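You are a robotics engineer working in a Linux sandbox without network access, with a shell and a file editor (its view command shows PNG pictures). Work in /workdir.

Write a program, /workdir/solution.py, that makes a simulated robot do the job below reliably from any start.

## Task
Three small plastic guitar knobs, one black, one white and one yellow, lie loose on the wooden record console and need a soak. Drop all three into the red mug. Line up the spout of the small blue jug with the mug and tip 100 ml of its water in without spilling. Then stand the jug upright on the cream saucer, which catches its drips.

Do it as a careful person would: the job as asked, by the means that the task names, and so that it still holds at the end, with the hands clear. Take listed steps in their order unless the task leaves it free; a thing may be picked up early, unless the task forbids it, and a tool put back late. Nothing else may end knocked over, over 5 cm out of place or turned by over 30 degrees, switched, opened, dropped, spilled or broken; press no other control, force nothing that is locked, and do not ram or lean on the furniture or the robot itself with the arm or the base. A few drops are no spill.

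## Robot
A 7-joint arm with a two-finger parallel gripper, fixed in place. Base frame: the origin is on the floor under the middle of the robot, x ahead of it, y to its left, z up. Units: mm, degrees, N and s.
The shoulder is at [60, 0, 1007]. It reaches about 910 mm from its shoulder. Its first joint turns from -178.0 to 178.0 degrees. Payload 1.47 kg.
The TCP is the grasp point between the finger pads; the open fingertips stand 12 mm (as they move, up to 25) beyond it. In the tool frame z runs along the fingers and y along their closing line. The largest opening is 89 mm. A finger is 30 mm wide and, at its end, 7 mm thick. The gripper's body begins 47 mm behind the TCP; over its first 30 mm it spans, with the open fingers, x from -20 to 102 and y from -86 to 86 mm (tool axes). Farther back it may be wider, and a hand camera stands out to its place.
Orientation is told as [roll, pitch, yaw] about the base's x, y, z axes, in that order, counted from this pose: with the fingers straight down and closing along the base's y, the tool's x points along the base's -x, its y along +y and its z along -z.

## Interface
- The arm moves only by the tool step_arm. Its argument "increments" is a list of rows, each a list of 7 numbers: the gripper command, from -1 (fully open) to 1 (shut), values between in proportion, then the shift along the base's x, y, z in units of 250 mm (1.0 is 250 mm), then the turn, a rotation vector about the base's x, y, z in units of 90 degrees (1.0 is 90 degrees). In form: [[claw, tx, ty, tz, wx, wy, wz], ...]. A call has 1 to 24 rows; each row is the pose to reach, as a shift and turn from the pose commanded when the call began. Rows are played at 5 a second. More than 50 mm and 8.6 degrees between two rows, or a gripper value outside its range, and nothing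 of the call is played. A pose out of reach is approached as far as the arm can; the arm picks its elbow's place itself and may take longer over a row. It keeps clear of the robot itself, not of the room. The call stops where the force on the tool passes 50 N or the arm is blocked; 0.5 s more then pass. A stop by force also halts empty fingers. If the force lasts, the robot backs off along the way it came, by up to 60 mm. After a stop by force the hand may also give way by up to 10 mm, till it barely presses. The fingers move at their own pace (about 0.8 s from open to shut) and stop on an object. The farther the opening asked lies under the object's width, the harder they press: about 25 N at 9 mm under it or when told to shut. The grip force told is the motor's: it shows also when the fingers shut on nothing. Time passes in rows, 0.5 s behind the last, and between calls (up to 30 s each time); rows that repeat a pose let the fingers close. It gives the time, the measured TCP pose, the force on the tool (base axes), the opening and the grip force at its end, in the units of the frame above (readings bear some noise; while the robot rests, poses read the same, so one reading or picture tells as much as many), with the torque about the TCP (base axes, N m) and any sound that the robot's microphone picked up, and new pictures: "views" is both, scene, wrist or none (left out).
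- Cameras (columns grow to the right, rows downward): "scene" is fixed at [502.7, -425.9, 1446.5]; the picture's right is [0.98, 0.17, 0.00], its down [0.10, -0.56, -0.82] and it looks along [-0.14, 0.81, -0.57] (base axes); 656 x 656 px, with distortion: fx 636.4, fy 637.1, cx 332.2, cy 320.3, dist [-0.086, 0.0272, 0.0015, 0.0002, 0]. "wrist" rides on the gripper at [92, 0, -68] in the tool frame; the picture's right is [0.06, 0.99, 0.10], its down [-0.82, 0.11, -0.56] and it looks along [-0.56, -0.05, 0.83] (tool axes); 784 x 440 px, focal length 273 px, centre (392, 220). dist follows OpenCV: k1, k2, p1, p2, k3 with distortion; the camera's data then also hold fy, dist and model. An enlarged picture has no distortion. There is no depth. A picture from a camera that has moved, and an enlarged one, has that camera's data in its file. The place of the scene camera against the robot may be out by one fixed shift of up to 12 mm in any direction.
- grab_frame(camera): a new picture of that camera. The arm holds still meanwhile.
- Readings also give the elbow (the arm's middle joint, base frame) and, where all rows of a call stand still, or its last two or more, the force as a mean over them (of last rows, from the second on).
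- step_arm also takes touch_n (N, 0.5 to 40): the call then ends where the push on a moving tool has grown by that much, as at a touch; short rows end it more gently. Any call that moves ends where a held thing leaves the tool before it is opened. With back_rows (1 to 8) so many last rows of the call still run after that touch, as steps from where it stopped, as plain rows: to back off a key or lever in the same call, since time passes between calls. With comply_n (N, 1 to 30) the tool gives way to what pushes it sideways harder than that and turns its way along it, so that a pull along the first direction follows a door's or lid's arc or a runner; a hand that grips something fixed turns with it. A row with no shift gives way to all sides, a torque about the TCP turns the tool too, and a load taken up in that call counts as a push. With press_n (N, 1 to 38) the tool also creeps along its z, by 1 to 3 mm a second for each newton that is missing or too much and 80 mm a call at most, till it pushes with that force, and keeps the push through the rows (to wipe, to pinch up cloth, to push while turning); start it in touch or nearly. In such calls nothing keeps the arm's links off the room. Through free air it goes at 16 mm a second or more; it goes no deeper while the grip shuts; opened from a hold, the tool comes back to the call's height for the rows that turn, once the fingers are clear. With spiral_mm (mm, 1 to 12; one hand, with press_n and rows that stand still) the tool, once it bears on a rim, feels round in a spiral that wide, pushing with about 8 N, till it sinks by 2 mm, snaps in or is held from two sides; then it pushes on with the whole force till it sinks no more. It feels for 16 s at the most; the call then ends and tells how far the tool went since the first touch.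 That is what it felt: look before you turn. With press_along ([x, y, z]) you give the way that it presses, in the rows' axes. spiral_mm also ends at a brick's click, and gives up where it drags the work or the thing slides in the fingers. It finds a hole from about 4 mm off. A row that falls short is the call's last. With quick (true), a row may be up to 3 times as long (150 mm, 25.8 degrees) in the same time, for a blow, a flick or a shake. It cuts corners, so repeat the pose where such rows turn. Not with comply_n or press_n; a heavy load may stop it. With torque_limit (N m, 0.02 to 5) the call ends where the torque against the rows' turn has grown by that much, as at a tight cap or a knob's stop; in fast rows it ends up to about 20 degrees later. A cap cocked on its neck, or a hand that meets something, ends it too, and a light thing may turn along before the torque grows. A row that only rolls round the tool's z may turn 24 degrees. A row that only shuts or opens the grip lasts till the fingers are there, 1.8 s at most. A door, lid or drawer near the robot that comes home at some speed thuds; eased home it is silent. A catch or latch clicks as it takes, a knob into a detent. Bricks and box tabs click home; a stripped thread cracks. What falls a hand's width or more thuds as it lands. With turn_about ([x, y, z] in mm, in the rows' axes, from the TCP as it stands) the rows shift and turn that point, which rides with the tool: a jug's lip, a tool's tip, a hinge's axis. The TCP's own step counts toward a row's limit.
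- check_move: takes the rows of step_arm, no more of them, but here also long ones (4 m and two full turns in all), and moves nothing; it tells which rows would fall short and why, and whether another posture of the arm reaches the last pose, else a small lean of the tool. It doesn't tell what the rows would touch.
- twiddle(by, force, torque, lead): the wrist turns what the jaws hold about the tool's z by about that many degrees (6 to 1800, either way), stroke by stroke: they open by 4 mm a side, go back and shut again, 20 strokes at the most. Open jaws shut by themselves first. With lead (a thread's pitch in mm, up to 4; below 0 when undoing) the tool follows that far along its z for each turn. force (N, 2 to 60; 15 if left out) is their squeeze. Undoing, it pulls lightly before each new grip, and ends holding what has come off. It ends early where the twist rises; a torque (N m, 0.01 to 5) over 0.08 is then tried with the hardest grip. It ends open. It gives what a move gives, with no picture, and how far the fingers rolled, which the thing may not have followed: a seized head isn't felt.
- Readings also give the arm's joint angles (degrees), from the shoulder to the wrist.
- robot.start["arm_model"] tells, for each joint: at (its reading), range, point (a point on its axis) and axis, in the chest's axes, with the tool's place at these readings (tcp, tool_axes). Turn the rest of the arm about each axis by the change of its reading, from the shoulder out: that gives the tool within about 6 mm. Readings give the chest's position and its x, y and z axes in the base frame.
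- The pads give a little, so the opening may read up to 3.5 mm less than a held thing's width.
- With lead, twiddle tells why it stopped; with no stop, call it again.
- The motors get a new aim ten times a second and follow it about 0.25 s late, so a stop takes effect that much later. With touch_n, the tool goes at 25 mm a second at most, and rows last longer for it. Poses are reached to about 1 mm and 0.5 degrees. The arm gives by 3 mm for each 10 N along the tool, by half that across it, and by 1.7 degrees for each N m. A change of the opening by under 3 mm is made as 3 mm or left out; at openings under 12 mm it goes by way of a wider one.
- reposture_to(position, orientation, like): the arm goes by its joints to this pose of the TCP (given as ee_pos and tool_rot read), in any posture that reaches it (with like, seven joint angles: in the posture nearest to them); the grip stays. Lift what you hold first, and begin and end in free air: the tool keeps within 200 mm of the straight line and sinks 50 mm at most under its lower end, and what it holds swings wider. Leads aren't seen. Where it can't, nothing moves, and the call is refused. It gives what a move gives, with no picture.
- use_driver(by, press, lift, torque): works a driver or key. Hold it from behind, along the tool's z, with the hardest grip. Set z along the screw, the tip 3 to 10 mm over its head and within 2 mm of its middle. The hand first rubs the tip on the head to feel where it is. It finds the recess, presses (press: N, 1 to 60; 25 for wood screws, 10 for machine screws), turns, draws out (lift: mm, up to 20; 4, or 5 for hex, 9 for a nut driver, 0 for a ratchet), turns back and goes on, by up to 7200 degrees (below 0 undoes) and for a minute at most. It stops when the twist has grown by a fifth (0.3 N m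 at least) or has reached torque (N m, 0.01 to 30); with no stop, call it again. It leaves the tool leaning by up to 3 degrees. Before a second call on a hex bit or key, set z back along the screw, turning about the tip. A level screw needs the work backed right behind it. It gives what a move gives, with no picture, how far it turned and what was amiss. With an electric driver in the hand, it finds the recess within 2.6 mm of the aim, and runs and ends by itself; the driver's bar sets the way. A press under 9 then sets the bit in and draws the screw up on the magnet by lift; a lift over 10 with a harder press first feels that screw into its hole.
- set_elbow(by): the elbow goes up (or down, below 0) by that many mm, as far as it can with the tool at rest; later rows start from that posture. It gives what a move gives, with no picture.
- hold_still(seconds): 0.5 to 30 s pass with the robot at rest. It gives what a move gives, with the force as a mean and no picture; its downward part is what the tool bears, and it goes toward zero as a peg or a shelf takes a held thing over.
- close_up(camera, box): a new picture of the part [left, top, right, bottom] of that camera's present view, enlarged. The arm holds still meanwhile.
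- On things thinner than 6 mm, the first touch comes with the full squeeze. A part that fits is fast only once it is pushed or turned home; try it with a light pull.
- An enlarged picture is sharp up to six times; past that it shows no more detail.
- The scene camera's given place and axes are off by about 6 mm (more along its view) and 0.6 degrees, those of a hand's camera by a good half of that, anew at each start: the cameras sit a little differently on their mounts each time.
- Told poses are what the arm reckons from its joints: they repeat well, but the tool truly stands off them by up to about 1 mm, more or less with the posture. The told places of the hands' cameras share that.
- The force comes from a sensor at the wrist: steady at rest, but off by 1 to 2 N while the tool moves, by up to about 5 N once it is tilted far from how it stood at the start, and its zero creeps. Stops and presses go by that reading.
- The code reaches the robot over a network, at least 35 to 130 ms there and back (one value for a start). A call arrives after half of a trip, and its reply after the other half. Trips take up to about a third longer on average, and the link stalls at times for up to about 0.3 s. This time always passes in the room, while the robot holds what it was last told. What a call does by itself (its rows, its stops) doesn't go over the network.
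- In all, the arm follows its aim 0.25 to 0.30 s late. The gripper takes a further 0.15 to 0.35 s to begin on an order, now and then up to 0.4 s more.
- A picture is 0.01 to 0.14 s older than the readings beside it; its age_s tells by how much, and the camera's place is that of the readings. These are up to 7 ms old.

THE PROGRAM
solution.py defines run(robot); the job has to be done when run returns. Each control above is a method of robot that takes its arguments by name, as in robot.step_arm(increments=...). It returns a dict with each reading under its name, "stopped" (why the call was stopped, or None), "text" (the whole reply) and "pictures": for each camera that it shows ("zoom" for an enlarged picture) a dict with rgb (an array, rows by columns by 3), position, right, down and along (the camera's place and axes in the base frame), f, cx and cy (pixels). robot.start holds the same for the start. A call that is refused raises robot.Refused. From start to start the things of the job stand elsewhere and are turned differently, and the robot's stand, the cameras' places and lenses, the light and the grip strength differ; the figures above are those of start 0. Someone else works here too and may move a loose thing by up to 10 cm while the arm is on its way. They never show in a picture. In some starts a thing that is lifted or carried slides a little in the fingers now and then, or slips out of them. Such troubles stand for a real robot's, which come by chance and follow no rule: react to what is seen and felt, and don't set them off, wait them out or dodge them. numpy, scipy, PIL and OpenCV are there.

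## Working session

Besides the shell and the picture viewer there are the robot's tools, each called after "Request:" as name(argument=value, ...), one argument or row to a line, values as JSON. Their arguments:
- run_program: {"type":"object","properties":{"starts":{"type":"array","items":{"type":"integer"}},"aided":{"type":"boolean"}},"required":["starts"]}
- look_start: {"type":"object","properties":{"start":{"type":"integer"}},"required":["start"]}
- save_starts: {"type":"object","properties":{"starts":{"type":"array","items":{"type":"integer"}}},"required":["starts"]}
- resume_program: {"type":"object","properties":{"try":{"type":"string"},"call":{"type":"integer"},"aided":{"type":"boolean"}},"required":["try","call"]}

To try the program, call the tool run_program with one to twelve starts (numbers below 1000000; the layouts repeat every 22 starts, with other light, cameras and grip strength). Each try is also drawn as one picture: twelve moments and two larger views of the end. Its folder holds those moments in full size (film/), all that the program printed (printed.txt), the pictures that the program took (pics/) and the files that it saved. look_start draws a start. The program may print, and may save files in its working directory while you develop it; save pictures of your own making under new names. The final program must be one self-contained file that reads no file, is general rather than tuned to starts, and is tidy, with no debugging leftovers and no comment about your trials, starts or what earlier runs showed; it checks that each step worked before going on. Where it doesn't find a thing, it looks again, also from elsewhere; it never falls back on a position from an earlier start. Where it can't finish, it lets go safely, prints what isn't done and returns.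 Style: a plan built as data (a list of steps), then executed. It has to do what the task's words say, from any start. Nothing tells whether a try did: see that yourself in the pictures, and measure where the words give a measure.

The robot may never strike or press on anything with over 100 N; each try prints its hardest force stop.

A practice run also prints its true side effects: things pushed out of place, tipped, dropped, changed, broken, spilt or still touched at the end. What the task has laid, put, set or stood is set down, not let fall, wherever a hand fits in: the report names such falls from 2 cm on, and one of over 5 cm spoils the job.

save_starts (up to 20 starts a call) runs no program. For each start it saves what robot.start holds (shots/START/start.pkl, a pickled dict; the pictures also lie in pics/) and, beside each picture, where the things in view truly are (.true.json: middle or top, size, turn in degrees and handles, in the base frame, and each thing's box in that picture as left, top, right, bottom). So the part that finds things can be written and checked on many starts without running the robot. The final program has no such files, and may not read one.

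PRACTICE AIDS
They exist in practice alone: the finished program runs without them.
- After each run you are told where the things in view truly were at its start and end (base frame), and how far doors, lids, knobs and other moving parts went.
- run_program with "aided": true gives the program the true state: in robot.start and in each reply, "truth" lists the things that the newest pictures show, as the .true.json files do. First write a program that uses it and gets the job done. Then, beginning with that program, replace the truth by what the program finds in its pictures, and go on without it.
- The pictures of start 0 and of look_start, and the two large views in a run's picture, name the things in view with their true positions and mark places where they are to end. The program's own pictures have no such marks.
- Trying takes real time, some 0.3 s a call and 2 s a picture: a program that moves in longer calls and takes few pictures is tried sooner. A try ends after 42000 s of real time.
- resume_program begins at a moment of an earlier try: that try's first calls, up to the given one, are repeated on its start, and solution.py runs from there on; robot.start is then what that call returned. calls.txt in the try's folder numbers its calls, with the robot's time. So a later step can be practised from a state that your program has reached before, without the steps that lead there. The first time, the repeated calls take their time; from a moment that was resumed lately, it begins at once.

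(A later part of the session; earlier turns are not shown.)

Request:
run_program(
  starts=[239,3,224],
  aided=true,
)

```text
start 239: the program ran to its end; ended at 95 s after 60 calls; force stops 0; side effects: none; picture: runs/036_start239/film.png
truly, at the start (base frame, mm): guitar knob middle [206.0, -238.0, 766.0], turned -5.0 degrees; mug middle [387.0, -379.0, 807.0], turned -10.0 degrees; guitar knob middle [324.0, -165.0, 766.0], turned 89.0 degrees; guitar knob middle [302.0, -432.0, 766.0], turned -21.0 degrees; milk jug middle [183.0, -393.0, 810.0], turned -131.0 degrees; saucer middle [414.0, -625.0, 770.0], turned 99.0 degrees; record washer felt lips middle [496.0, -267.0, 922.0], slid to -0.0 (shut 0.0, open 4.0); record washer suction arm middle [535.0, -309.0, 929.0], turned to 0.0 degrees (shut 0.0, open 50.0); record washer vacuum switch middle [477.0, 0.0, 826.0], turned to -0.0 degrees (shut 0.0, open 50.0); record washer platter middle [627.0, -135.0, 902.0], turned to -0.0 degrees (shut 0.0, open 360.0); record washer pump button middle [538.0, 38.0, 832.0], slid to -0.0 (shut 0.0, open 3.0); record washer middle [612.0, -149.0, 866.0], turned -138.0 degrees; record washer motor switch middle [581.0, 94.0, 826.0], turned to -0.0 degrees (shut 0.0, open 50.0)
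truly, at the end (base frame, mm): guitar knob middle [206.0, -238.0, 766.0], turned -5.0 degrees; mug middle [387.0, -379.0, 807.0], turned -10.0 degrees; guitar knob middle [324.0, -165.0, 766.0], turned 89.0 degrees; guitar knob middle [302.0, -432.0, 766.0], turned -21.0 degrees; milk jug middle [396.0, -629.0, 816.0], turned -170.0 degrees; saucer middle [414.0, -625.0, 770.0], turned 99.0 degrees; mixer phono gain knob middle [195.0, -649.0, 825.0], turned to 135.0 degrees (shut 0.0, open 270.0); mixer phono tone knob middle [166.0, -617.0, 825.0], turned to 135.0 degrees (shut 0.0, open 270.0); mixer tape gain knob middle [156.0, -684.0, 825.0], turned to 135.0 degrees (shut 0.0, open 270.0); mixer phono pan knob middle [136.0, -584.0, 825.0], turned to 135.0 degrees (shut 0.0, open 270.0); mixer tape tone knob middle [127.0, -652.0, 825.0], turned to 135.0 degrees (shut 0.0, open 270.0); mixer phono mute button middle [112.0, -549.0, 818.0], slid to -0.0 (shut 0.0, open 3.0); mixer synth gain knob middle [118.0, -719.0, 825.0], turned to 135.0 degrees (shut 0.0, open 270.0); mixer tape pan knob middle [97.0, -619.0, 825.0], turned to 135.0 degrees (shut 0.0, open 270.0); mixer synth tone knob middle [88.0, -686.0, 825.0], turned to 135.0 degrees (shut 0.0, open 270.0); mixer tape mute button middle [73.0, -584.0, 818.0], slid to -0.0 (shut 0.0, open 3.0)
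truly, parts that move: record washer felt lips slides from 0 (shut) to 4 (open) mm: -0 at the start, -0 to -0 on the way, -0 at the end; record washer suction arm turns from 0 (shut) to 50 (open) degrees: 0 at the start, 0 to 0 on the way, 0 at the end; record washer vacuum switch turns from 0 (shut) to 50 (open) degrees: -0 at the start, -0 to -0 on the way, -0 at the end; record washer platter turns from 0 (shut) to 360 (open) degrees: -0 at the start, -0 to -0 on the way, -0 at the end; record washer pump button slides from 0 (shut) to 3 (open) mm: -0 at the start, -0 to -0 on the way, -0 at the end; record washer motor switch turns from 0 (shut) to 50 (open) degrees: -0 at the start, -0 to -0 on the way, -0 at the end; mixer phono mute button slides from 0 (shut) to 3 (open) mm: -0 at the start, -0 to -0 on the way, -0 at the end; mixer phono pan knob turns from 0 (shut) to 270 (open) degrees: 135 at the start, 135 to 135 on the way, 135 at the end
The jug held 126 ml; 101 ml were poured.
[True, True, True, True, True]
laces_for('jug',job.scene.room(*KNOBS),15); P=P[room.loss_risk(P)<.3]
    ~~~~~~~~~~~~^^^^^^^^^^^
  File "solution.py", line 1382, in take_jug
    option = self.approach("jug", lambda _: self.travel(jug_grasps(self.scene, arm.mount, last_tilt)))
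  File "solution.py", line 1270, in approach
    option = go(planned[name])
  File "solution.py", line 1382, in <lambda>
    option = self.approach("jug", lambda _: self.travel(jug_grasps(self.scene, arm.mount, last_tilt)))
                                            ~~~~~~~~~~~^^^^^^^^^^^^^^^^^^^^^^^^^^^^^^^^^^^^^^^^^^^^^^
  File "solution.py", line 1186, in travel
    raise Trouble("there is no clear way")
<run_path>.Trouble: there is no clear way

calls 61 cpu 12

start 3: the program ran to its end; ended at 104 s after 61 calls; force stops 0; side effects: none; picture: runs/036_start3/film.png
truly, at the start (base frame, mm): guitar knob middle [434.0, 312.0, 759.0], turned -163.0 degrees; mug middle [569.0, 519.0, 800.0], turned -130.0 degrees; guitar knob middle [506.0, 314.0, 759.0], turned -162.0 degrees; guitar knob middle [327.0, 392.0, 759.0], turned 120.0 degrees; milk jug middle [319.0, 281.0, 802.0], turned -65.0 degrees; saucer middle [668.0, 356.0, 762.0], turned -134.0 degrees; mixer phono fader middle [512.0, 63.0, 815.0], slid to 0.0 (shut 0.0, open 70.0); mixer tape fader middle [544.0, 22.0, 815.0], slid to 0.0 (shut 0.0, open 70.0); mixer synth fader middle [576.0, -18.0, 815.0], slid to 0.0 (shut 0.0, open 70.0); mixer drums fader middle [609.0, -59.0, 815.0], slid to 0.0 (shut 0.0, open 70.0); mixer phono mute button middle [595.0, 135.0, 811.0], slid to -0.0 (shut 0.0, open 3.0); mixer tape mute button middle [628.0, 94.0, 811.0], slid to -0.0 (shut 0.0, open 3.0); mixer mic fader middle [641.0, -100.0, 815.0], slid to 0.0 (shut 0.0, open 70.0); mixer synth mute button middle [660.0, 54.0, 811.0], slid to -0.0 (shut 0.0, open 3.0); mixer phono pan knob middle [632.0, 157.0, 817.0], turned to 135.0 degrees (shut 0.0, open 270.0); mixer tape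 pan knob middle [664.0, 116.0, 817.0], turned to 135.0 degrees (shut 0.0, open 270.0)
truly, at the end (base frame, mm): guitar knob middle [434.0, 312.0, 759.0], turned -163.0 degrees; mug middle [569.0, 519.0, 800.0], turned -130.0 degrees; guitar knob middle [506.0, 314.0, 759.0], turned -162.0 degrees; guitar knob middle [327.0, 392.0, 759.0], turned 120.0 degrees; milk jug middle [680.0, 342.0, 809.0], turned -48.0 degrees; saucer middle [668.0, 356.0, 762.0], turned -134.0 degrees; mixer phono gain knob middle [701.0, 212.0, 817.0], turned to 135.0 degrees (shut 0.0, open 270.0); mixer phono tone knob middle [666.0, 185.0, 817.0], turned to 135.0 degrees (shut 0.0, open 270.0); mixer phono pan knob middle [632.0, 157.0, 817.0], turned to 135.0 degrees (shut 0.0, open 270.0); mixer tape gain knob middle [733.0, 171.0, 817.0], turned to 135.0 degrees (shut 0.0, open 270.0); mixer tape tone knob middle [698.0, 144.0, 817.0], turned to 135.0 degrees (shut 0.0, open 270.0); mixer phono mute button middle [595.0, 135.0, 811.0], slid to -0.0 (shut 0.0, open 3.0); mixer tape pan knob middle [664.0, 116.0, 817.0], turned to 135.0 degrees (shut 0.0, open 270.0); mixer synth gain knob middle [765.0, 130.0, 817.0], turned to 135.0 degrees (shut 0.0, open 270.0); mixer tape mute button middle [628.0, 94.0, 811.0], slid to -0.0 (shut 0.0, open 3.0); mixer synth tone knob middle [730.0, 103.0, 817.0], turned to 135.0 degrees (shut 0.0, open 270.0)
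truly, parts that move: mixer phono fader slides from 0 (shut) to 70 (open) mm: 0 at the start, 0 to 0 on the way, 0 at the end; mixer tape fader slides from 0 (shut) to 70 (open) mm: 0 at the start, 0 to 0 on the way, 0 at the end; mixer synth fader slides from 0 (shut) to 70 (open) mm: 0 at the start, 0 to 0 on the way, 0 at the end; mixer drums fader slides from 0 (shut) to 70 (open) mm: 0 at the start, 0 to 0 on the way, 0 at the end; mixer phono mute button slides from 0 (shut) to 3 (open) mm: -0 at the start, -0 to -0 on the way, -0 at the end; mixer tape mute button slides from 0 (shut) to 3 (open) mm: -0 at the start, -0 to -0 on the way, -0 at the end; mixer mic fader slides from 0 (shut) to 70 (open) mm: 0 at the start, 0 to 0 on the way, 0 at the end; mixer synth mute button slides from 0 (shut) to 3 (open) mm: -0 at the start, -0 to -0 on the way, -0 at the end
The jug held 143 ml; 103 ml were poured.
[True, True, True, True, True]
laces_for('jug',job.scene.room(*KNOBS),15); P=P[room.loss_risk(P)<.3]
    ~~~~~~~~~~~~^^^^^^^^^^^
  File "solution.py", line 1382, in take_jug
    option = self.approach("jug", lambda _: self.travel(jug_grasps(self.scene, arm.mount, last_tilt)))
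  File "solution.py", line 1270, in approach
    option = go(planned[name])
  File "solution.py", line 1382, in <lambda>
    option = self.approach("jug", lambda _: self.travel(jug_grasps(self.scene, arm.mount, last_tilt)))
                                            ~~~~~~~~~~~^^^^^^^^^^^^^^^^^^^^^^^^^^^^^^^^^^^^^^^^^^^^^^
  File "solution.py", line 1186, in travel
    raise Trouble("there is no clear way")
<run_path>.Trouble: there is no clear way

calls 62 cpu 11

start 224: the program ran to its end; ended at 94 s after 58 calls; force stops 0; side effects: none; picture: runs/036_start224/film.png
truly, at the start (base frame, mm): guitar knob middle [318.0, 252.0, 774.0], turned -132.0 degrees; mug middle [441.0, 383.0, 814.0], turned 103.0 degrees; guitar knob middle [529.0, 253.0, 774.0], turned -51.0 degrees; guitar knob middle [282.0, 328.0, 774.0], turned 88.0 degrees; milk jug middle [407.0, 143.0, 817.0], turned -114.0 degrees; saucer middle [627.0, 398.0, 777.0], turned -6.0 degrees; record washer felt lips middle [309.0, 521.0, 929.0], slid to -0.0 (shut 0.0, open 4.0); record washer suction arm middle [353.0, 556.0, 936.0], turned to 0.0 degrees (shut 0.0, open 50.0); record washer platter middle [186.0, 659.0, 909.0], turned to -0.0 degrees (shut 0.0, open 360.0); record washer middle [198.0, 644.0, 873.0], turned -52.0 degrees
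truly, at the end (base frame, mm): guitar knob middle [318.0, 252.0, 774.0], turned -132.0 degrees; mug middle [441.0, 383.0, 814.0], turned 103.0 degrees; guitar knob middle [529.0, 253.0, 774.0], turned -51.0 degrees; guitar knob middle [282.0, 328.0, 774.0], turned 88.0 degrees; milk jug middle [630.0, 380.0, 823.0], turned -80.0 degrees; saucer middle [627.0, 398.0, 777.0], turned -6.0 degrees; mixer phono gain knob middle [671.0, 196.0, 832.0], turned to 135.0 degrees (shut 0.0, open 270.0); mixer phono tone knob middle [637.0, 168.0, 832.0], turned to 135.0 degrees (shut 0.0, open 270.0); mixer tape gain knob middle [703.0, 155.0, 832.0], turned to 135.0 degrees (shut 0.0, open 270.0); mixer phono pan knob middle [602.0, 141.0, 832.0], turned to 135.0 degrees (shut 0.0, open 270.0); mixer tape tone knob middle [669.0, 128.0, 832.0], turned to 135.0 degrees (shut 0.0, open 270.0); mixer phono mute button middle [566.0, 119.0, 825.0], slid to -0.0 (shut 0.0, open 3.0); mixer tape pan knob middle [635.0, 100.0, 832.0], turned to 135.0 degrees (shut 0.0, open 270.0); mixer tape mute button middle [599.0, 78.0, 825.0], slid to -0.0 (shut 0.0, open 3.0); mixer synth pan knob middle [667.0, 59.0, 832.0], turned to 135.0 degrees (shut 0.0, open 270.0); mixer cord middle [879.0, 175.0, 806.0]
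truly, parts that move: record washer felt lips slides from 0 (shut) to 4 (open) mm: -0 at the start, -0 to -0 on the way, -0 at the end; record washer suction arm turns from 0 (shut) to 50 (open) degrees: 0 at the start, 0 to 0 on the way, 0 at the end; record washer platter turns from 0 (shut) to 360 (open) degrees: -0 at the start, -0 to -0 on the way, -0 at the end; mixer phono mute button slides from 0 (shut) to 3 (open) mm: -0 at the start, -0 to -0 on the way, -0 at the end; mixer phono pan knob turns from 0 (shut) to 270 (open) degrees: 135 at the start, 135 to 135 on the way, 135 at the end; mixer phono fader slides from 0 (shut) to 70 (open) mm: 0 at the start, 0 to 0 on the way, 0 at the end; mixer phono tone knob turns from 0 (shut) to 270 (open) degrees: 135 at the start, 135 to 135 on the way, 135 at the end; mixer tape mute button slides from 0 (shut) to 3 (open) mm: -0 at the start, -0 to -0 on the way, -0 at the end
The jug held 149 ml; 107 ml were poured.
[True, True, True, True, True]
laces_for('jug',job.scene.room(*KNOBS),15); P=P[room.loss_risk(P)<.3]
    ~~~~~~~~~~~~^^^^^^^^^^^
  File "solution.py", line 1382, in take_jug
    option = self.approach("jug", lambda _: self.travel(jug_grasps(self.scene, arm.mount, last_tilt)))
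  File "solution.py", line 1270, in approach
    option = go(planned[name])
  File "solution.py", line 1382, in <lambda>
    option = self.approach("jug", lambda _: self.travel(jug_grasps(self.scene, arm.mount, last_tilt)))
                                            ~~~~~~~~~~~^^^^^^^^^^^^^^^^^^^^^^^^^^^^^^^^^^^^^^^^^^^^^^
  File "solution.py", line 1186, in travel
    raise Trouble("there is no clear way")
<run_path>.Trouble: there is no clear way

calls 59 cpu 12
```

```bash
cd /workdir && wc -l src/*.py && cat src/80_job.py
```

```text
   17 src/00_head.py
   89 src/10_geometry.py
   87 src/20_kinematics.py
  109 src/30_room.py
  187 src/40_views.py
  105 src/45_shapes.py
   30 src/48_water.py
  123 src/50_things.py
   83 src/55_scene.py
   87 src/60_arm.py
  235 src/70_planning.py
  392 src/80_job.py
 1544 total


# ---------------------------------------------------------------- getting about and looking

# Where the hand's camera looks from, what it looks at (console frame), and the side that it should be on.
LOOKOUTS = [((70, 250, 370), (190, 250, 0), 0), ((150, 110, 290), (180, 220, 0), -90),
            ((150, 400, 310), (180, 290, 0), 90), ((-30, 330, 270), (20, 250, 0), 60),
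            ((300, 250, 260), (280, 250, 0), 0), ((-30, 170, 270), (20, 250, 0), -60)]
JUG_MOUTH = rings((42, 100), (40, 35))
WHOLE_JUG = np.vstack([JUG_MOUTH, (-82, 0, 80), (-82, 0, 50)])


class Worker:
    """Moves about over the console, and keeps an eye on the things there and in the hand."""

    def __init__(self, robot):
        self.refused, self.arm = robot.Refused, Arm(robot)
        self.scene = None
        self.held = None   # the name of what is in the hand
        self.grip = None   # the tool's pose in the frame of the held jug

    def travel(self, options):
        """Goes to the beginning of the best option that has a clear way to it, and returns that option."""
        arm = self.arm
        for option in sorted(options, key=lambda each: each.cost + abs(each.postures[0] - arm.joints).max() / 400)[:8]:
            way = route(self.scene.room(), arm.joints, option.postures[0], arm.balls(), self.held is not None)
            try:
                for posture in way:
                    arm.swing(posture)
            except self.refused:
                continue
            if way:
                return option
        raise Trouble("there is no clear way")

    def carry(self, room, endings):
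        """Carries the jug to the beginning of the best ending, and returns that ending for the grip as it then is."""
        arm = self.arm
        options = carries(room, endings, arm.balls(), arm.tool, arm.joints)
        if not options:
            raise Trouble("there is no clear way for the jug")
        jugs = options[0].path @ np.linalg.inv(self.grip)
        arm.move(*options[0].path[:CARRY_END + 1], degrees=4)
        self.watch_jug()
        return options[0]._replace(path=jugs[CARRY_END:] @ self.grip)

    def carry_over(self, place, *ignored):
        room = self.scene.room(*ignored)
        return self.carry(room, landings(room, place, self.grip, self.arm.balls()))

    def check_hold(self):
        if self.arm.width < 5:
            raise Trouble(f"the {self.held} isn't between the fingers")

    def held_jug(self):
        return self.arm.tool @ np.linalg.inv(self.grip)

    def watch_jug(self):
        """Sees how the jug sits in the fingers now. Tells whether it could be made out."""
        arm = self.arm
        self.check_hold()
        jug, arm.load = self.held_jug(), NO_BALLS
        pinch = turn(z=azimuth(self.grip[:3, 3])) @ pose((0, 0, 86))
        view = arm.close_up("wrist", apply(jug, WHOLE_JUG))
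        fitted, (edges,) = fit_outline(SHAPES["jug"], jug, [view], (10, 6, 3, 1.5), (1.5, 2, 4, 6, 1.5, 5), pinch)
        seen = edges.share > 0.2
        if seen:
            self.grip = np.linalg.inv(fitted) @ arm.tool
        arm.load = moved_balls(np.linalg.inv(self.grip), JUG_BALLS)
        return seen

    def overview(self):
        return self.arm.close_up("scene", apply(self.scene.console, grid(*FREE_TOP.T, [0, 100])))

    def look(self, *doubted):
        self.scene.update([self.arm.picture("wrist"), self.overview()], doubted=doubted)

    def look_from(self, eye, target, side):
        arm, console = self.arm, self.scene.console
        if self.held == "jug":
            self.carry_over(apply(console, (*eye[:2], JUG_LIFT)))
        else:
            tools = looking_poses(apply(console, eye), apply(console, target), arm.mount)
            askew = np.abs(wrap(azimuth(tools[:, :3, 1]) + 90 - azimuth(console[:3, 0]) - side)) / 90
            self.travel(rank_paths(self.scene.room(), tools[:, None], arm.balls() + (0, 0, 0, 20), extra=askew))
        return arm.picture("wrist")

    def look_into(self, name, aside, used=()):
        """A close-up into a dish from so far beside its axis, and not from the eyes already used."""
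        arm, dish = self.arm, self.scene.frames[name]
        eyes = [eye for eye in apply(dish, circle(aside, 240, 12)) if all(length(eye - old) > 50 for old in used)]
        tools = np.concatenate([looking_poses(eye, apply(dish, (0, 0, 80)), arm.mount) for eye in eyes])
        leaning = 3 * (1 + tools[:, 2, 2])
        self.travel(rank_paths(self.scene.room(), tools[:, None], arm.balls() + (0, 0, 0, 12), extra=leaning))
        return arm.close_up("wrist", apply(dish, JUG_MOUTH))

    def missing(self, *names):
        """Looks from one lookout after another till the things are found, and returns those that aren't."""
        scene, views = self.scene, []
        for lookout in LOOKOUTS:
            if set(names) <= set(scene.frames) | scene.taken:
                break
            with contextlib.suppress(Trouble):
                views.append(self.look_from(*lookout))
            scene.update(views[-3:] + [self.overview()], eager=len(views) >= 3)
        return [name for name in names if name not in set(scene.frames) | scene.taken]

    def find(self, *names):
        for name in self.missing(*names):
            raise Trouble(f"the {name} is nowhere to be seen")

    def approach(self, name, go):
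        """Goes to hover at a thing till a new look finds all as it was planned for. Returns the option to follow."""
        scene = self.scene
        for _ in range(4):
            self.find(name, *DISHES)
            planned = dict(scene.frames)
            option = go(planned[name])
            self.look(name)
            if name in scene.frames and scene.agrees_with(planned):
                now, then = scene.frames[name], planned[name]
                change = now @ np.linalg.inv(then) if name == "jug" else pose(now[:3, 3] - then[:3, 3])
                return option._replace(path=change @ option.path)
        raise Trouble(f"the {name} doesn't stay put")

    def confirm(self, name):
        """Looks once more, at the last moment, whether a thing still stands where it stood."""
        before = self.scene.frames[name]
        self.look(name)
        if name not in self.scene.frames or distance(before, self.scene.frames[name]) > 7:
            raise Trouble(f"the {name} isn't where it was")


# ---------------------------------------------------------------- the job

class Job(Worker):
    """The steps of the job. Each one checks its result, and can be begun again after a trouble."""

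    def __init__(self, robot):
        super().__init__(robot)
        self.water = None   # ml in the jug before the pour
        self.lost_over_mug = None

    def survey(self):
        arm, views = self.arm, list(self.arm.first_views.values())
        for twist in (0, 50, -100):
            if twist:
                arm.move(arm.tool @ turn(z=twist))
                views = [arm.picture(name) for name in arm.cameras]
            console, score = find_console(views, arm.kinematics.shoulder)
            if score > CONSOLE_FOUND:
                break
        else:
            raise Trouble("the console is nowhere to be seen")
        self.scene = Scene(arm.kinematics, console)
        views = [self.look_from(*lookout) for lookout in LOOKOUTS[:3]] + [self.overview()]
        self.scene.calibrate(views)
        self.scene.update(views)
        self.find(*DISHES, *KNOBS)

    def hover_over_knob(self, name, knob):
        arm = self.arm
        for opening in (KNOB_OPENING, NARROW_OPENING):
            options = knob_grasps(self.scene.room(name), knob, arm.mount, opening)
            if options:
                if not self.held:
                    arm.grip(opening)
                return self.travel(options)
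        raise Trouble(f"the fingers don't fit round the {name}")

    def take_knob(self, name):
        arm = self.arm
        path = self.approach(name, lambda knob: self.hover_over_knob(name, knob)).path
        roomy = self.scene.room(name).hand_gap(path, arm.balls()).min() > 20
        arm.move(*path[:4 if roomy else 1])
        if not arm.feel(raised(path[-1], -10)) or arm.tool[2, 3] > path[-1][2, 3] + 8:
            raise Trouble(f"the fingers didn't come down on the top beside the {name}")
        arm.move(raised(arm.tool, distance(path[-2], path[-1])))
        arm.grip(0.0)
        self.held = name
        self.scene.take(name)
        self.check_hold()
        arm.move(path[0])

    def drop_knob(self, name):
        arm = self.arm
        if name == self.lost_over_mug and self.missing(name):
            print(f"The {name} slipped out over the mug and lies nowhere else, so it counts as dropped in.")
            self.scene.taken.add(name)
        if not self.held:
            if name in self.scene.taken:
                return
            self.take_knob(name)
        path = self.approach("mug", lambda mug: self.travel(knob_drops(self.scene.room("mug"), mug, arm.mount))).path
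        arm.move(raised(path[-1], 40))
        if arm.feel(path[-1], newtons=4) and distance(arm.tool, path[-1]) > 12:
            raise Trouble("the fingers met something on their way into the mug")
        self.confirm("mug")
        self.check_hold()
        arm.grip(NARROW_OPENING)
        self.held = None
        arm.move(path[0])

    def water_in_jug(self):
        """The volume in the standing jug, once two looks from different sides agree on it."""
        self.arm.grip(MAX_OPENING)
        volumes, eyes = [], []
        for _ in range(5):
            self.find("jug")
            view = self.look_into("jug", 80, eyes[-2:])
            eyes.append(view.eye)
            jug = self.scene.frames["jug"]
            jug, (edges,) = fit_outline(SHAPES["jug"], jug, [view], (8, 3, 1.5), (9, 9, 2, 0, 0, 9))
            volume = water_seen(view, jug) if edges.share > 0.5 else None
            if volume is None:
                self.look("jug")
                continue
            for other in volumes:
                if abs(volume - other) < 8:
                    return (volume + other) / 2
            volumes.append(volume)
        raise Trouble("the water's level in the jug can't be made out")

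    def gauge_water(self):
        self.water = self.water_in_jug()

    def take_jug(self, last_tilt):
        arm = self.arm
        arm.grip(JUG_OPENING)
        option = self.approach("jug", lambda _: self.travel(jug_grasps(self.scene, arm.mount, last_tilt)))
        arm.move(*option.path[:3], mm=9)
        if arm.feel(option.path[4], newtons=4):
            raise Trouble("the fingers met something on their way to the jug's wall")
        arm.grip(0.0)
        self.held, self.grip = "jug", wall_grip(*HOLDS[option.index])
        stood = self.scene.take("jug")
        if abs(arm.width - JUG_WIDTH) > 4.5 or not self.watch_jug() or angle_between(stood, self.held_jug()) > 15:
            arm.grip(JUG_OPENING)
            self.release()
            raise Trouble("the fingers didn't shut on the jug's wall as planned")
        arm.move(*option.path[5:], mm=10)
        self.watch_jug()

    def tip(self, mug, style, tilt, pace):
        """Turns the jug about its lip over the mug to a tilt, by so many degrees in each row."""
        now = tilt_of(self.held_jug())
        tilts = np.linspace(now, tilt, int(abs(tilt - now) / pace) + 2)
        self.arm.move(*(pouring_frame(mug, style, each) @ self.grip for each in tilts), degrees=3)

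    def pour(self, volume):
        arm, scene = self.arm, self.scene
        first_tilt, last_tilt = tilt_that_keeps([self.water, self.water - volume])
        if not self.held:
            self.take_jug(last_tilt)
        option = self.approach("mug", lambda mug: self.carry(
            scene.room(), pours(scene.room(), mug, self.grip, arm.balls(), last_tilt)))
        mug, style = scene.frames["mug"], POUR_STYLES[option.index]
        arm.move(*option.path[:3], mm=8)
        try:
            for tilt in (first_tilt - 6, (first_tilt + last_tilt) / 2):
                self.tip(mug, style, tilt, 0.8)
                self.confirm("mug")
                self.watch_jug()
            for _ in range(3):
                self.tip(mug, style, last_tilt, 0.6)
                arm.rest(4)
                self.watch_jug()
                if tilt_of(self.held_jug()) > last_tilt - 1.2:
                    return
            raise Trouble("the jug keeps sagging in the fingers")
        finally:
            self.tip(mug, style, SAFE_TILT, 2.5)
            arm.move(drawn_in(scene.room(), arm.aim, style[2]))

    def land_jug(self, path, *under):
        """Lowers the jug till it stands, makes sure of what should be under it, and lets go."""
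        arm = self.arm
        arm.move(*path[:2], mm=8)
        if not arm.feel(raised(path[-1], 4), raised(path[-1], -10), mm=2.5) or distance(arm.tool, path[-1]) > 8:
            raise Trouble("the jug didn't come to stand where it should")
        for name in under:
            self.confirm(name)
        jug = self.held_jug()
        arm.grip(JUG_OPENING)
        self.release()
        self.scene.frames["jug"] = pose(jug[:3, 3]) @ turn(z=azimuth(jug[:3, 0]))
        arm.move(*clear_of_jug(arm.tool), mm=9)

    def jug_on_saucer(self):
        self.look("jug")
        self.find("jug", "saucer")
        return distance(self.scene.frames["jug"], self.scene.frames["saucer"]) < 20

    def stand_jug(self):
        if not self.held:
            if self.jug_on_saucer():
                return
            self.take_jug(SAFE_TILT)
        option = self.approach("saucer", lambda saucer: self.carry_over(apply(saucer, SAUCER_WELL), "saucer"))
        self.land_jug(option.path, "saucer")
        if not self.jug_on_saucer():
            raise Trouble("the jug stands off the saucer's middle")

    def check_pour(self, volume):
        poured = self.water - self.water_in_jug()
        print(f"The jug held {self.water:.0f} ml; {poured:.0f} ml were poured.")
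        if abs(poured - volume) > 0.2 * volume:
            raise Trouble(f"that is far from {volume:.0f} ml")

    def withdraw(self):
        if self.scene and not self.held:
            self.look_from(*LOOKOUTS[0])

    def release(self):
        """Notes that what was held is back on the top."""
        self.scene.taken.discard(self.held)
        self.held, self.arm.load = None, NO_BALLS

    def hand_over_mug(self):
        if "mug" not in self.scene.frames:
            return False
        offset = apply(self.arm.tool, (0, 0, 20)) - self.scene.frames["mug"][:3, 3]
        return length(offset[:2]) < MUG_RADIUS + 40 and offset[2] > MUG_HEIGHT / 2

    def recover(self):
        """After a trouble: notes what the hand has lost, rises over the things and looks at them anew."""
        arm, scene = self.arm, self.scene
        arm.rest(1.0)
        if self.held and arm.width < 5:
            self.lost_over_mug = self.held if self.hand_over_mug() else None
            self.release()
        balls = moved_balls(arm.tool, arm.balls())
        arm.move(raised(arm.tool, max(scene.console[2, 3] + JUG_LIFT - (balls[:, 2] - balls[:, 3]).min(), 0)), mm=10)
        self.look()

    def set_down(self, place):
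        if self.held == "jug":
            self.land_jug(self.carry_over(place).path)
        else:
            path = self.hover_over_knob(self.held, pose(place)).path
            self.arm.feel(path[-1])
            self.arm.grip(NARROW_OPENING)
            self.release()
            self.arm.move(path[0])

    def let_go(self):
        """Sets what the hand still holds down on the nearest free place that it can get to."""
        if not self.held:
            return
        room = self.scene.room()
        places = self.scene.places_for(self.held, room, spare=15)
        places = places[room.loss_risk(places) < 0.3]
        for place in places[np.argsort(length(places - self.arm.tool[:3, 3]))][:200:25]:
            with contextlib.suppress(Trouble, self.refused):
                self.set_down(place)
            if not self.held:
                return
        raise Trouble(f"there is no place for the {self.held}")

    def attempt(self, step):
        """Does a step, more than once if need be, and tells whether it worked."""
        for _ in range(step.tries):
            try:
                step.action(self, *step.arguments)
                return True
            except (Trouble, self.refused) as trouble:
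                print(f"Trying to {step.words}: {trouble}.")
            if self.scene:
                with contextlib.suppress(Trouble, self.refused):
                    self.recover()
        return False


POURED_VOLUME = 100.0
Step = namedtuple("Step", "words action arguments tries", defaults=[(), 3])
PLAN = [
    Step("find the things on the console", Job.survey),
    *(Step(f"drop the {name} into the mug", Job.drop_knob, (name,), tries=7) for name in KNOBS),
    Step("see how much water the jug holds", Job.gauge_water),
    Step("pour the water into the mug", Job.pour, (POURED_VOLUME,), tries=5),
    Step("stand the jug on the saucer", Job.stand_jug, tries=4),
    Step("confirm the amount poured", Job.check_pour, (POURED_VOLUME,), tries=2),
]
ENDING = [Step("empty the hand", Job.let_go), Step("draw the hand clear", Job.withdraw)]


def run(robot):
    job = Job(robot)
    undone = list(itertools.dropwhile(job.attempt, PLAN))
    undone += [step for step in ENDING if not job.attempt(step)]
    if undone:
        print("Not done: " + "; ".join(step.words for step in undone) + ".")
```

```bash
cd /workdir && cat src/70_planning.py
```

```text
# ---------------------------------------------------------------- planning moves

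Option = namedtuple("Option", "cost index path postures")


def strain(values, least, ample):
    """The cost of running short of room along a path: none from `ample` up, endless under `least`."""
    each = np.where(values < least, np.inf, ramp(values, ample, least) ** 2)
    return each.max(-1) + each.mean(-1)


def rank_paths(room, paths, balls, joints=None, extra=0.0):
    """The options, best first, among paths (paths, steps, 4, 4) that are clear and in reach.

    Without a posture to begin in, each path is tried from several.
    """
    kinematics, paths = room.kinematics, np.asarray(paths)
    cost = extra + strain(room.hand_gap(paths, balls), 4, 20)
    index = np.argsort(cost)[:min(150, np.isfinite(cost).sum())]
    if len(index) and joints is None:
        joints, reached = kinematics.postures(paths[index, 0])
        index = index[reached]
    if not len(index):
        return []
    postures, fine = kinematics.trace(joints, paths[index])
    cost = (cost[index] + strain(room.arm_gap(postures), 6, 50) + strain(kinematics.slack(postures), 2, 20)
            + np.abs(np.diff(postures, axis=1)).max(-1).sum(-1) / 600 + np.abs(postures[:, 0, 2]) / 400)
    return [Option(cost[i], index[i], paths[index[i]], postures[i])
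            for i in np.argsort(cost) if fine[i] and np.isfinite(cost[i])]


def swing_costs(room, starts, ends, balls, laden):
    """The cost of going straight by the joints between postures, well over any loose thing."""
    share = np.linspace(0, 1, 25)[:, None]
    joints = starts[:, None] + share * (ends - starts)[:, None]
    tools = room.kinematics.forward(joints)[0]
    places = tools[..., :3, 3]
    over_things = (apply(tools, balls[:, :3])[..., 2] - balls[:, 3]).min(-1) - room.console[2, 3] - 90
    gap = np.minimum.reduce([room.hand_gap(tools, balls), room.arm_gap(joints), over_things])
    at_ends = np.minimum(gap[:, :1] + 0.15 * length(places - places[:, :1]),
                         gap[:, -1:] + 0.15 * length(places - places[:, -1:]))
    cost = strain(gap + np.maximum(28 - at_ends, 0), 18, 40) * 0.3
    cost += strain(places[..., 2] - places[:, [0, -1], 2].min(1, keepdims=True), -35, -10)
    cost += strain(-length(places - places[:, :1] - share * (places[:, -1:] - places[:, :1])), -170, -120)
    if laden:
        cost += (room.loss_risk(places)[:, 1:] * length(np.diff(places, axis=1))).sum(1) / 40
    return cost + 0.3 + np.abs(ends - starts).max(1) / 300


def route(room, start, goal, balls, laden):
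    """Postures that lead to the goal in clear, straight moves of the joints; empty if there are none."""
    if swing_costs(room, start[None], goal[None], balls, laden)[0] < 1.3:
        return [goal]
    kinematics, middle = room.kinematics, (start + goal) / 2
    shifts = grid([0, -80], 0, [40, 110]) @ room.console[:3, :3].T
    hubs = apply(room.console, grid([-60, 60, 180], [130, 250, 370], [180, 280]))
    seeds = np.repeat([start, goal, middle], [len(shifts), len(shifts), len(hubs)], axis=0)
    vias = kinematics.forward(seeds)[0]
    vias[:, :3, 3] = np.vstack([vias[:-len(hubs), :3, 3] + np.tile(shifts, (2, 1)), hubs])
    nodes, reached = kinematics.solve(seeds, vias, 12)
    nodes = np.vstack([start, goal, nodes[reached & (kinematics.slack(nodes) > 2)]])
    first, second = np.triu_indices(len(nodes), 1)
    costs = np.full((len(nodes),) * 2, np.inf)
    costs[first, second] = swing_costs(room, nodes[first], nodes[second], balls, laden)
    toward_goal = dijkstra(costs, directed=False, indices=1, return_predecessors=True)[1]
    way, node = [], toward_goal[0]
    while node >= 0:
        way.append(nodes[node])
        node = toward_goal[node]
    return way


def looking_poses(eye, target, mount):
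    """Tool poses that aim the hand's camera from the eye at the target, rolled all the way round."""
    sight = target - eye
    aimed = pose(eye) @ turn(z=azimuth(sight)) @ turn(y=np.degrees(np.arccos(sight[2] / length(sight))))
    return np.array([aimed @ turn(z=roll) @ np.linalg.inv(mount) for roll in range(0, 360, 15)])


# ---------------------------------------------------------------- planning for the knobs

KNOB_OPENING, NARROW_OPENING = 42.0, 32.0
KNOB_HOVER = 125.0
CAP_WIDTH, SKIRT_HEIGHT = 16.0, 5.2
HAND_TURNS = grid(np.arange(0, 360, 15), [0, -12, 12, -23, 23, -33, 33], [0, -7, 7])
HAND_TURN_COSTS = (HAND_TURNS[:, 1] / 33) ** 2 + np.abs(HAND_TURNS[:, 2]) / 20


def lowest_fingertip(tools, opening):
    corners = grid([-15, 15], [-opening / 2 - 7, opening / 2 + 7], fingertip_reach(opening))
    return apply(tools, corners)[..., 2].min(-1)


def knob_grasps(room, knob, mount, opening):
    """Ways down from over a knob to where the fingers would pinch its cap, and on till they touch the top.

    In a tight place the cap is pinched off the middle of the fingers' width.
    """
    asides = np.array([0, -4, 4, -8, 8])
    pinches = np.array([pose((-aside, 0, -fingertip_reach(CAP_WIDTH))) for aside in asides])
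    tools = np.concatenate([hand_turn(*angles) @ pinches for angles in HAND_TURNS])
    pinch = np.maximum(2.0 - lowest_fingertip(tools, CAP_WIDTH), SKIRT_HEIGHT)
    heights = np.column_stack([pinch[:, None] + (KNOB_HOVER, 90, 60, 30, 0), -lowest_fingertip(tools, opening)])
    paths = np.repeat(tools[:, None], heights.shape[1], axis=1)
    paths[..., :3, 3] += knob[:3, 3] + heights[..., None] * UP
    costs = (HAND_TURN_COSTS[:, None] + (asides / 13) ** 2).ravel() + strain(KNOB_HEIGHT - pinch[:, None], 3.5, 8) / 2
    return rank_paths(room, paths, hand_balls(opening, mount), extra=costs)


def knob_drops(room, mug, mount):
    """Ways down from over the mug to where the fingertips are just inside it."""
    upright = np.abs(HAND_TURNS[:, 1]) < 30
    drops = np.array([pose(mug[:3, 3] + (MUG_HEIGHT - 20 + 0.4 * abs(pitch)) * UP) @ hand_turn(side, pitch, roll)
                      @ pose((-0.15 * pitch, 0, -fingertip_reach(CAP_WIDTH)))
                      for side, pitch, roll in HAND_TURNS[upright]])
    paths = np.stack([raised(drops, height) for height in (58, 30, 0)], 1)
    return rank_paths(room, paths, hand_balls(NARROW_OPENING, mount), extra=2 * HAND_TURN_COSTS[upright])


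# ---------------------------------------------------------------- planning for the jug

LIP, HEEL = np.array([38.0, 0.0, 99.0]), np.array([-25.0, 0.0, 0.0])
SAUCER_WELL = (0.0, 0.0, 6.0)
JUG_LIFT = 112.0
SAFE_TILT = 38.0
CARRY_END = 21  # the pose of a carry's path at which its ending begins
JUG_OPENING, JUG_WIDTH = 32.0, 10.0
# The fingers pinch the jug's wall beside the handle: a pinch on the thin handle itself would let the jug swing.
# A hold is the pinch's bearing from the spout, and how far the hand leans toward the handle.
HOLDS = grid([4, 12], [122, -122])
# A pouring style is the spout's direction, how much farther over the mug it goes, and how far it comes down first.
POUR_STYLES = grid(np.arange(0, 360, 7.5), [0, 10], [38, 6])


def wall_grip(lean, bearing):
    """The tool's pose in the jug's frame, with the camera on the handle's side."""
    side = np.sign(bearing)
    return turn(z=bearing) @ pose((25.5, 0, 86)) @ turn(y=2) @ hand_turn(90 * side, lean) @ pose((0, 0, -11))


def clear_of_jug(tool):
    """The way from a hold on the jug back out and up."""
    backed = tool @ pose((0, 0, -38))
    return np.array([tool, tool @ pose((0, 0, -19)), backed, raised(backed, 15), raised(backed, 30)])


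def pouring_frame(mug, style, tilt):
    """The jug's frame at a tilt, with its lip over the mug and as low as its belly allows."""
    direction, ahead = style[:2]
    height = np.interp(tilt, [0, 20, 35, 50, 65, 80], [112, 82, 54, 37, 27, 20]) + ahead
    return pose(mug[:3, 3]) @ turn(z=direction) @ pose((ahead - 12, 0, MUG_HEIGHT + height)) @ turn(y=tilt) @ pose(-LIP)


def drawn_in(room, tool, height):
    """A pose higher up, and so much nearer to the robot that it takes no more reach."""
    return pose(height * (UP - 0.45 * heading(azimuth(tool[:3, 3] - room.kinematics.shoulder)))) @ tool


def sweeps(first, last, bulges):
    """Ways to carry the jug between two tool poses that never tilt it sideways."""
    count = CARRY_END + 1
    share = np.arange(1, count + 1) / count
    short = wrap(azimuth(last[:3, 0]) - azimuth(first[:3, 0]))
    for swing in [short] + [short - 360 * np.sign(short)] * int(abs(short) > 50):
        way = blend(first, pose(last[:3, 3], (turn(z=-swing) @ last)[:3, :3]), count)
        way[:, :3, :3] = Rotation.from_rotvec(np.outer(swing * share, UP), degrees=True).as_matrix() @ way[:, :3, :3]
        for bulge in bulges:
            bent = way.copy()
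            bent[:, :3, 3] += np.outer(np.sin(np.pi * share), bulge)
            yield bent, length(bulge) / 400


def carries(room, endings, balls, tool, joints):
    """Options that carry the jug from a pose to the beginning of one of the endings and on through it."""
    endings = sorted({ending.index: ending for ending in endings[::-1]}.values(), key=lambda ending: ending.cost)
    outward = turn(z=azimuth(tool[:3, 3] - room.kinematics.shoulder))
    for bulges, most in ((grid(0, 0, [0, 60]), 30), (grid([0, -80], [0, -90, 90], [0, 70]), 8)):
        ways = [(np.concatenate([way, ending.path[1:]]), cost + ending.cost / 2, ending.index)
                for ending in endings[:most] for way, cost in sweeps(tool, ending.path[0], apply(outward, bulges))]
        if ways:
            paths, costs, indices = zip(*ways)
            options = rank_paths(room, paths, balls, joints, np.array(costs))
            if options:
                return [option._replace(index=indices[option.index]) for option in options]
    return []


def pours(room, mug, grip, balls, last_tilt):
    """Options that lower the jug to the mug and tip it. Their index is that of a pouring style."""
    paths = []
    for style in POUR_STYLES:
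        tipping = [pouring_frame(mug, style, tilt) @ grip for tilt in np.linspace(SAFE_TILT, last_tilt, 8)]
        paths.append([drawn_in(room, tipping[0], style[2]), drawn_in(room, tipping[0], style[2] / 2), *tipping])
    return rank_paths(room, paths, balls, extra=POUR_STYLES[:, 1] / 20)


def landings(room, place, grip, balls):
    """Options that lower the jug onto a place. Where the reach is short, it comes down heel first."""
    styles = grid(np.arange(0, 360, 10), [0, 5, 9])
    stands = [pose(place) @ turn(z=direction) @ pose(HEEL - (lean / 2, 0, 0)) @ turn(y=-lean) @ pose(-HEEL) @ grip
              for direction, lean in styles]
    paths = [[drawn_in(room, stand, 40), drawn_in(room, stand, 15), stand] for stand in stands]
    return rank_paths(room, paths, balls, extra=styles[:, 1] / 4)


def pick_ups(room, tool, balls, laden_balls):
    """Options that go down to a hold on the jug and lift it: straight up or, where the reach is short, aslant."""
    afloat = raised(tool, 28)
    lifts = [blend(afloat, top, 3) for top in (raised(tool, JUG_LIFT), drawn_in(room, afloat, JUG_LIFT - 28))]
    paths = [[*clear_of_jug(tool)[::-1], afloat, *lift] for lift in lifts]
    aslant = 1 + strain(room.hand_gap(lifts[1], laden_balls), 4, 20)
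    return rank_paths(room, paths, balls, extra=np.array([0, aslant]))


def jug_grasps(scene, mount, last_tilt):
    """Ways down to the jug and up with it that leave the pour and the saucer in reach. Their index is a hold's."""
    jug, mug, saucer = (scene.frames[name] for name in ("jug", "mug", "saucer"))
    room, beyond, options = scene.room("jug"), scene.room("jug", "saucer"), []
    for index, hold in enumerate(HOLDS):
        grip = wall_grip(*hold)
        balls = np.vstack([hand_balls(JUG_WIDTH, mount), moved_balls(np.linalg.inv(grip), JUG_BALLS)])
        grasps = pick_ups(room, jug @ grip, hand_balls(JUG_OPENING, mount), balls)
        tippings = pours(room, mug, grip, balls, last_tilt)
        stands = landings(beyond, apply(saucer, SAUCER_WELL), grip, balls)
        for grasp in grasps[:3]:
            costs = [pour.cost + stand.cost
                     for pour in carries(room, tippings, balls, grasp.path[-1], grasp.postures[-1])[:7:3]
                     for stand in carries(beyond, stands, balls, pour.path[CARRY_END], pour.postures[CARRY_END])]
            if costs:
                options.append(grasp._replace(cost=grasp.cost + min(costs) + hold[0] / 20, index=index))
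        if any(option.cost < 1.8 for option in options):
            break
    return options
```

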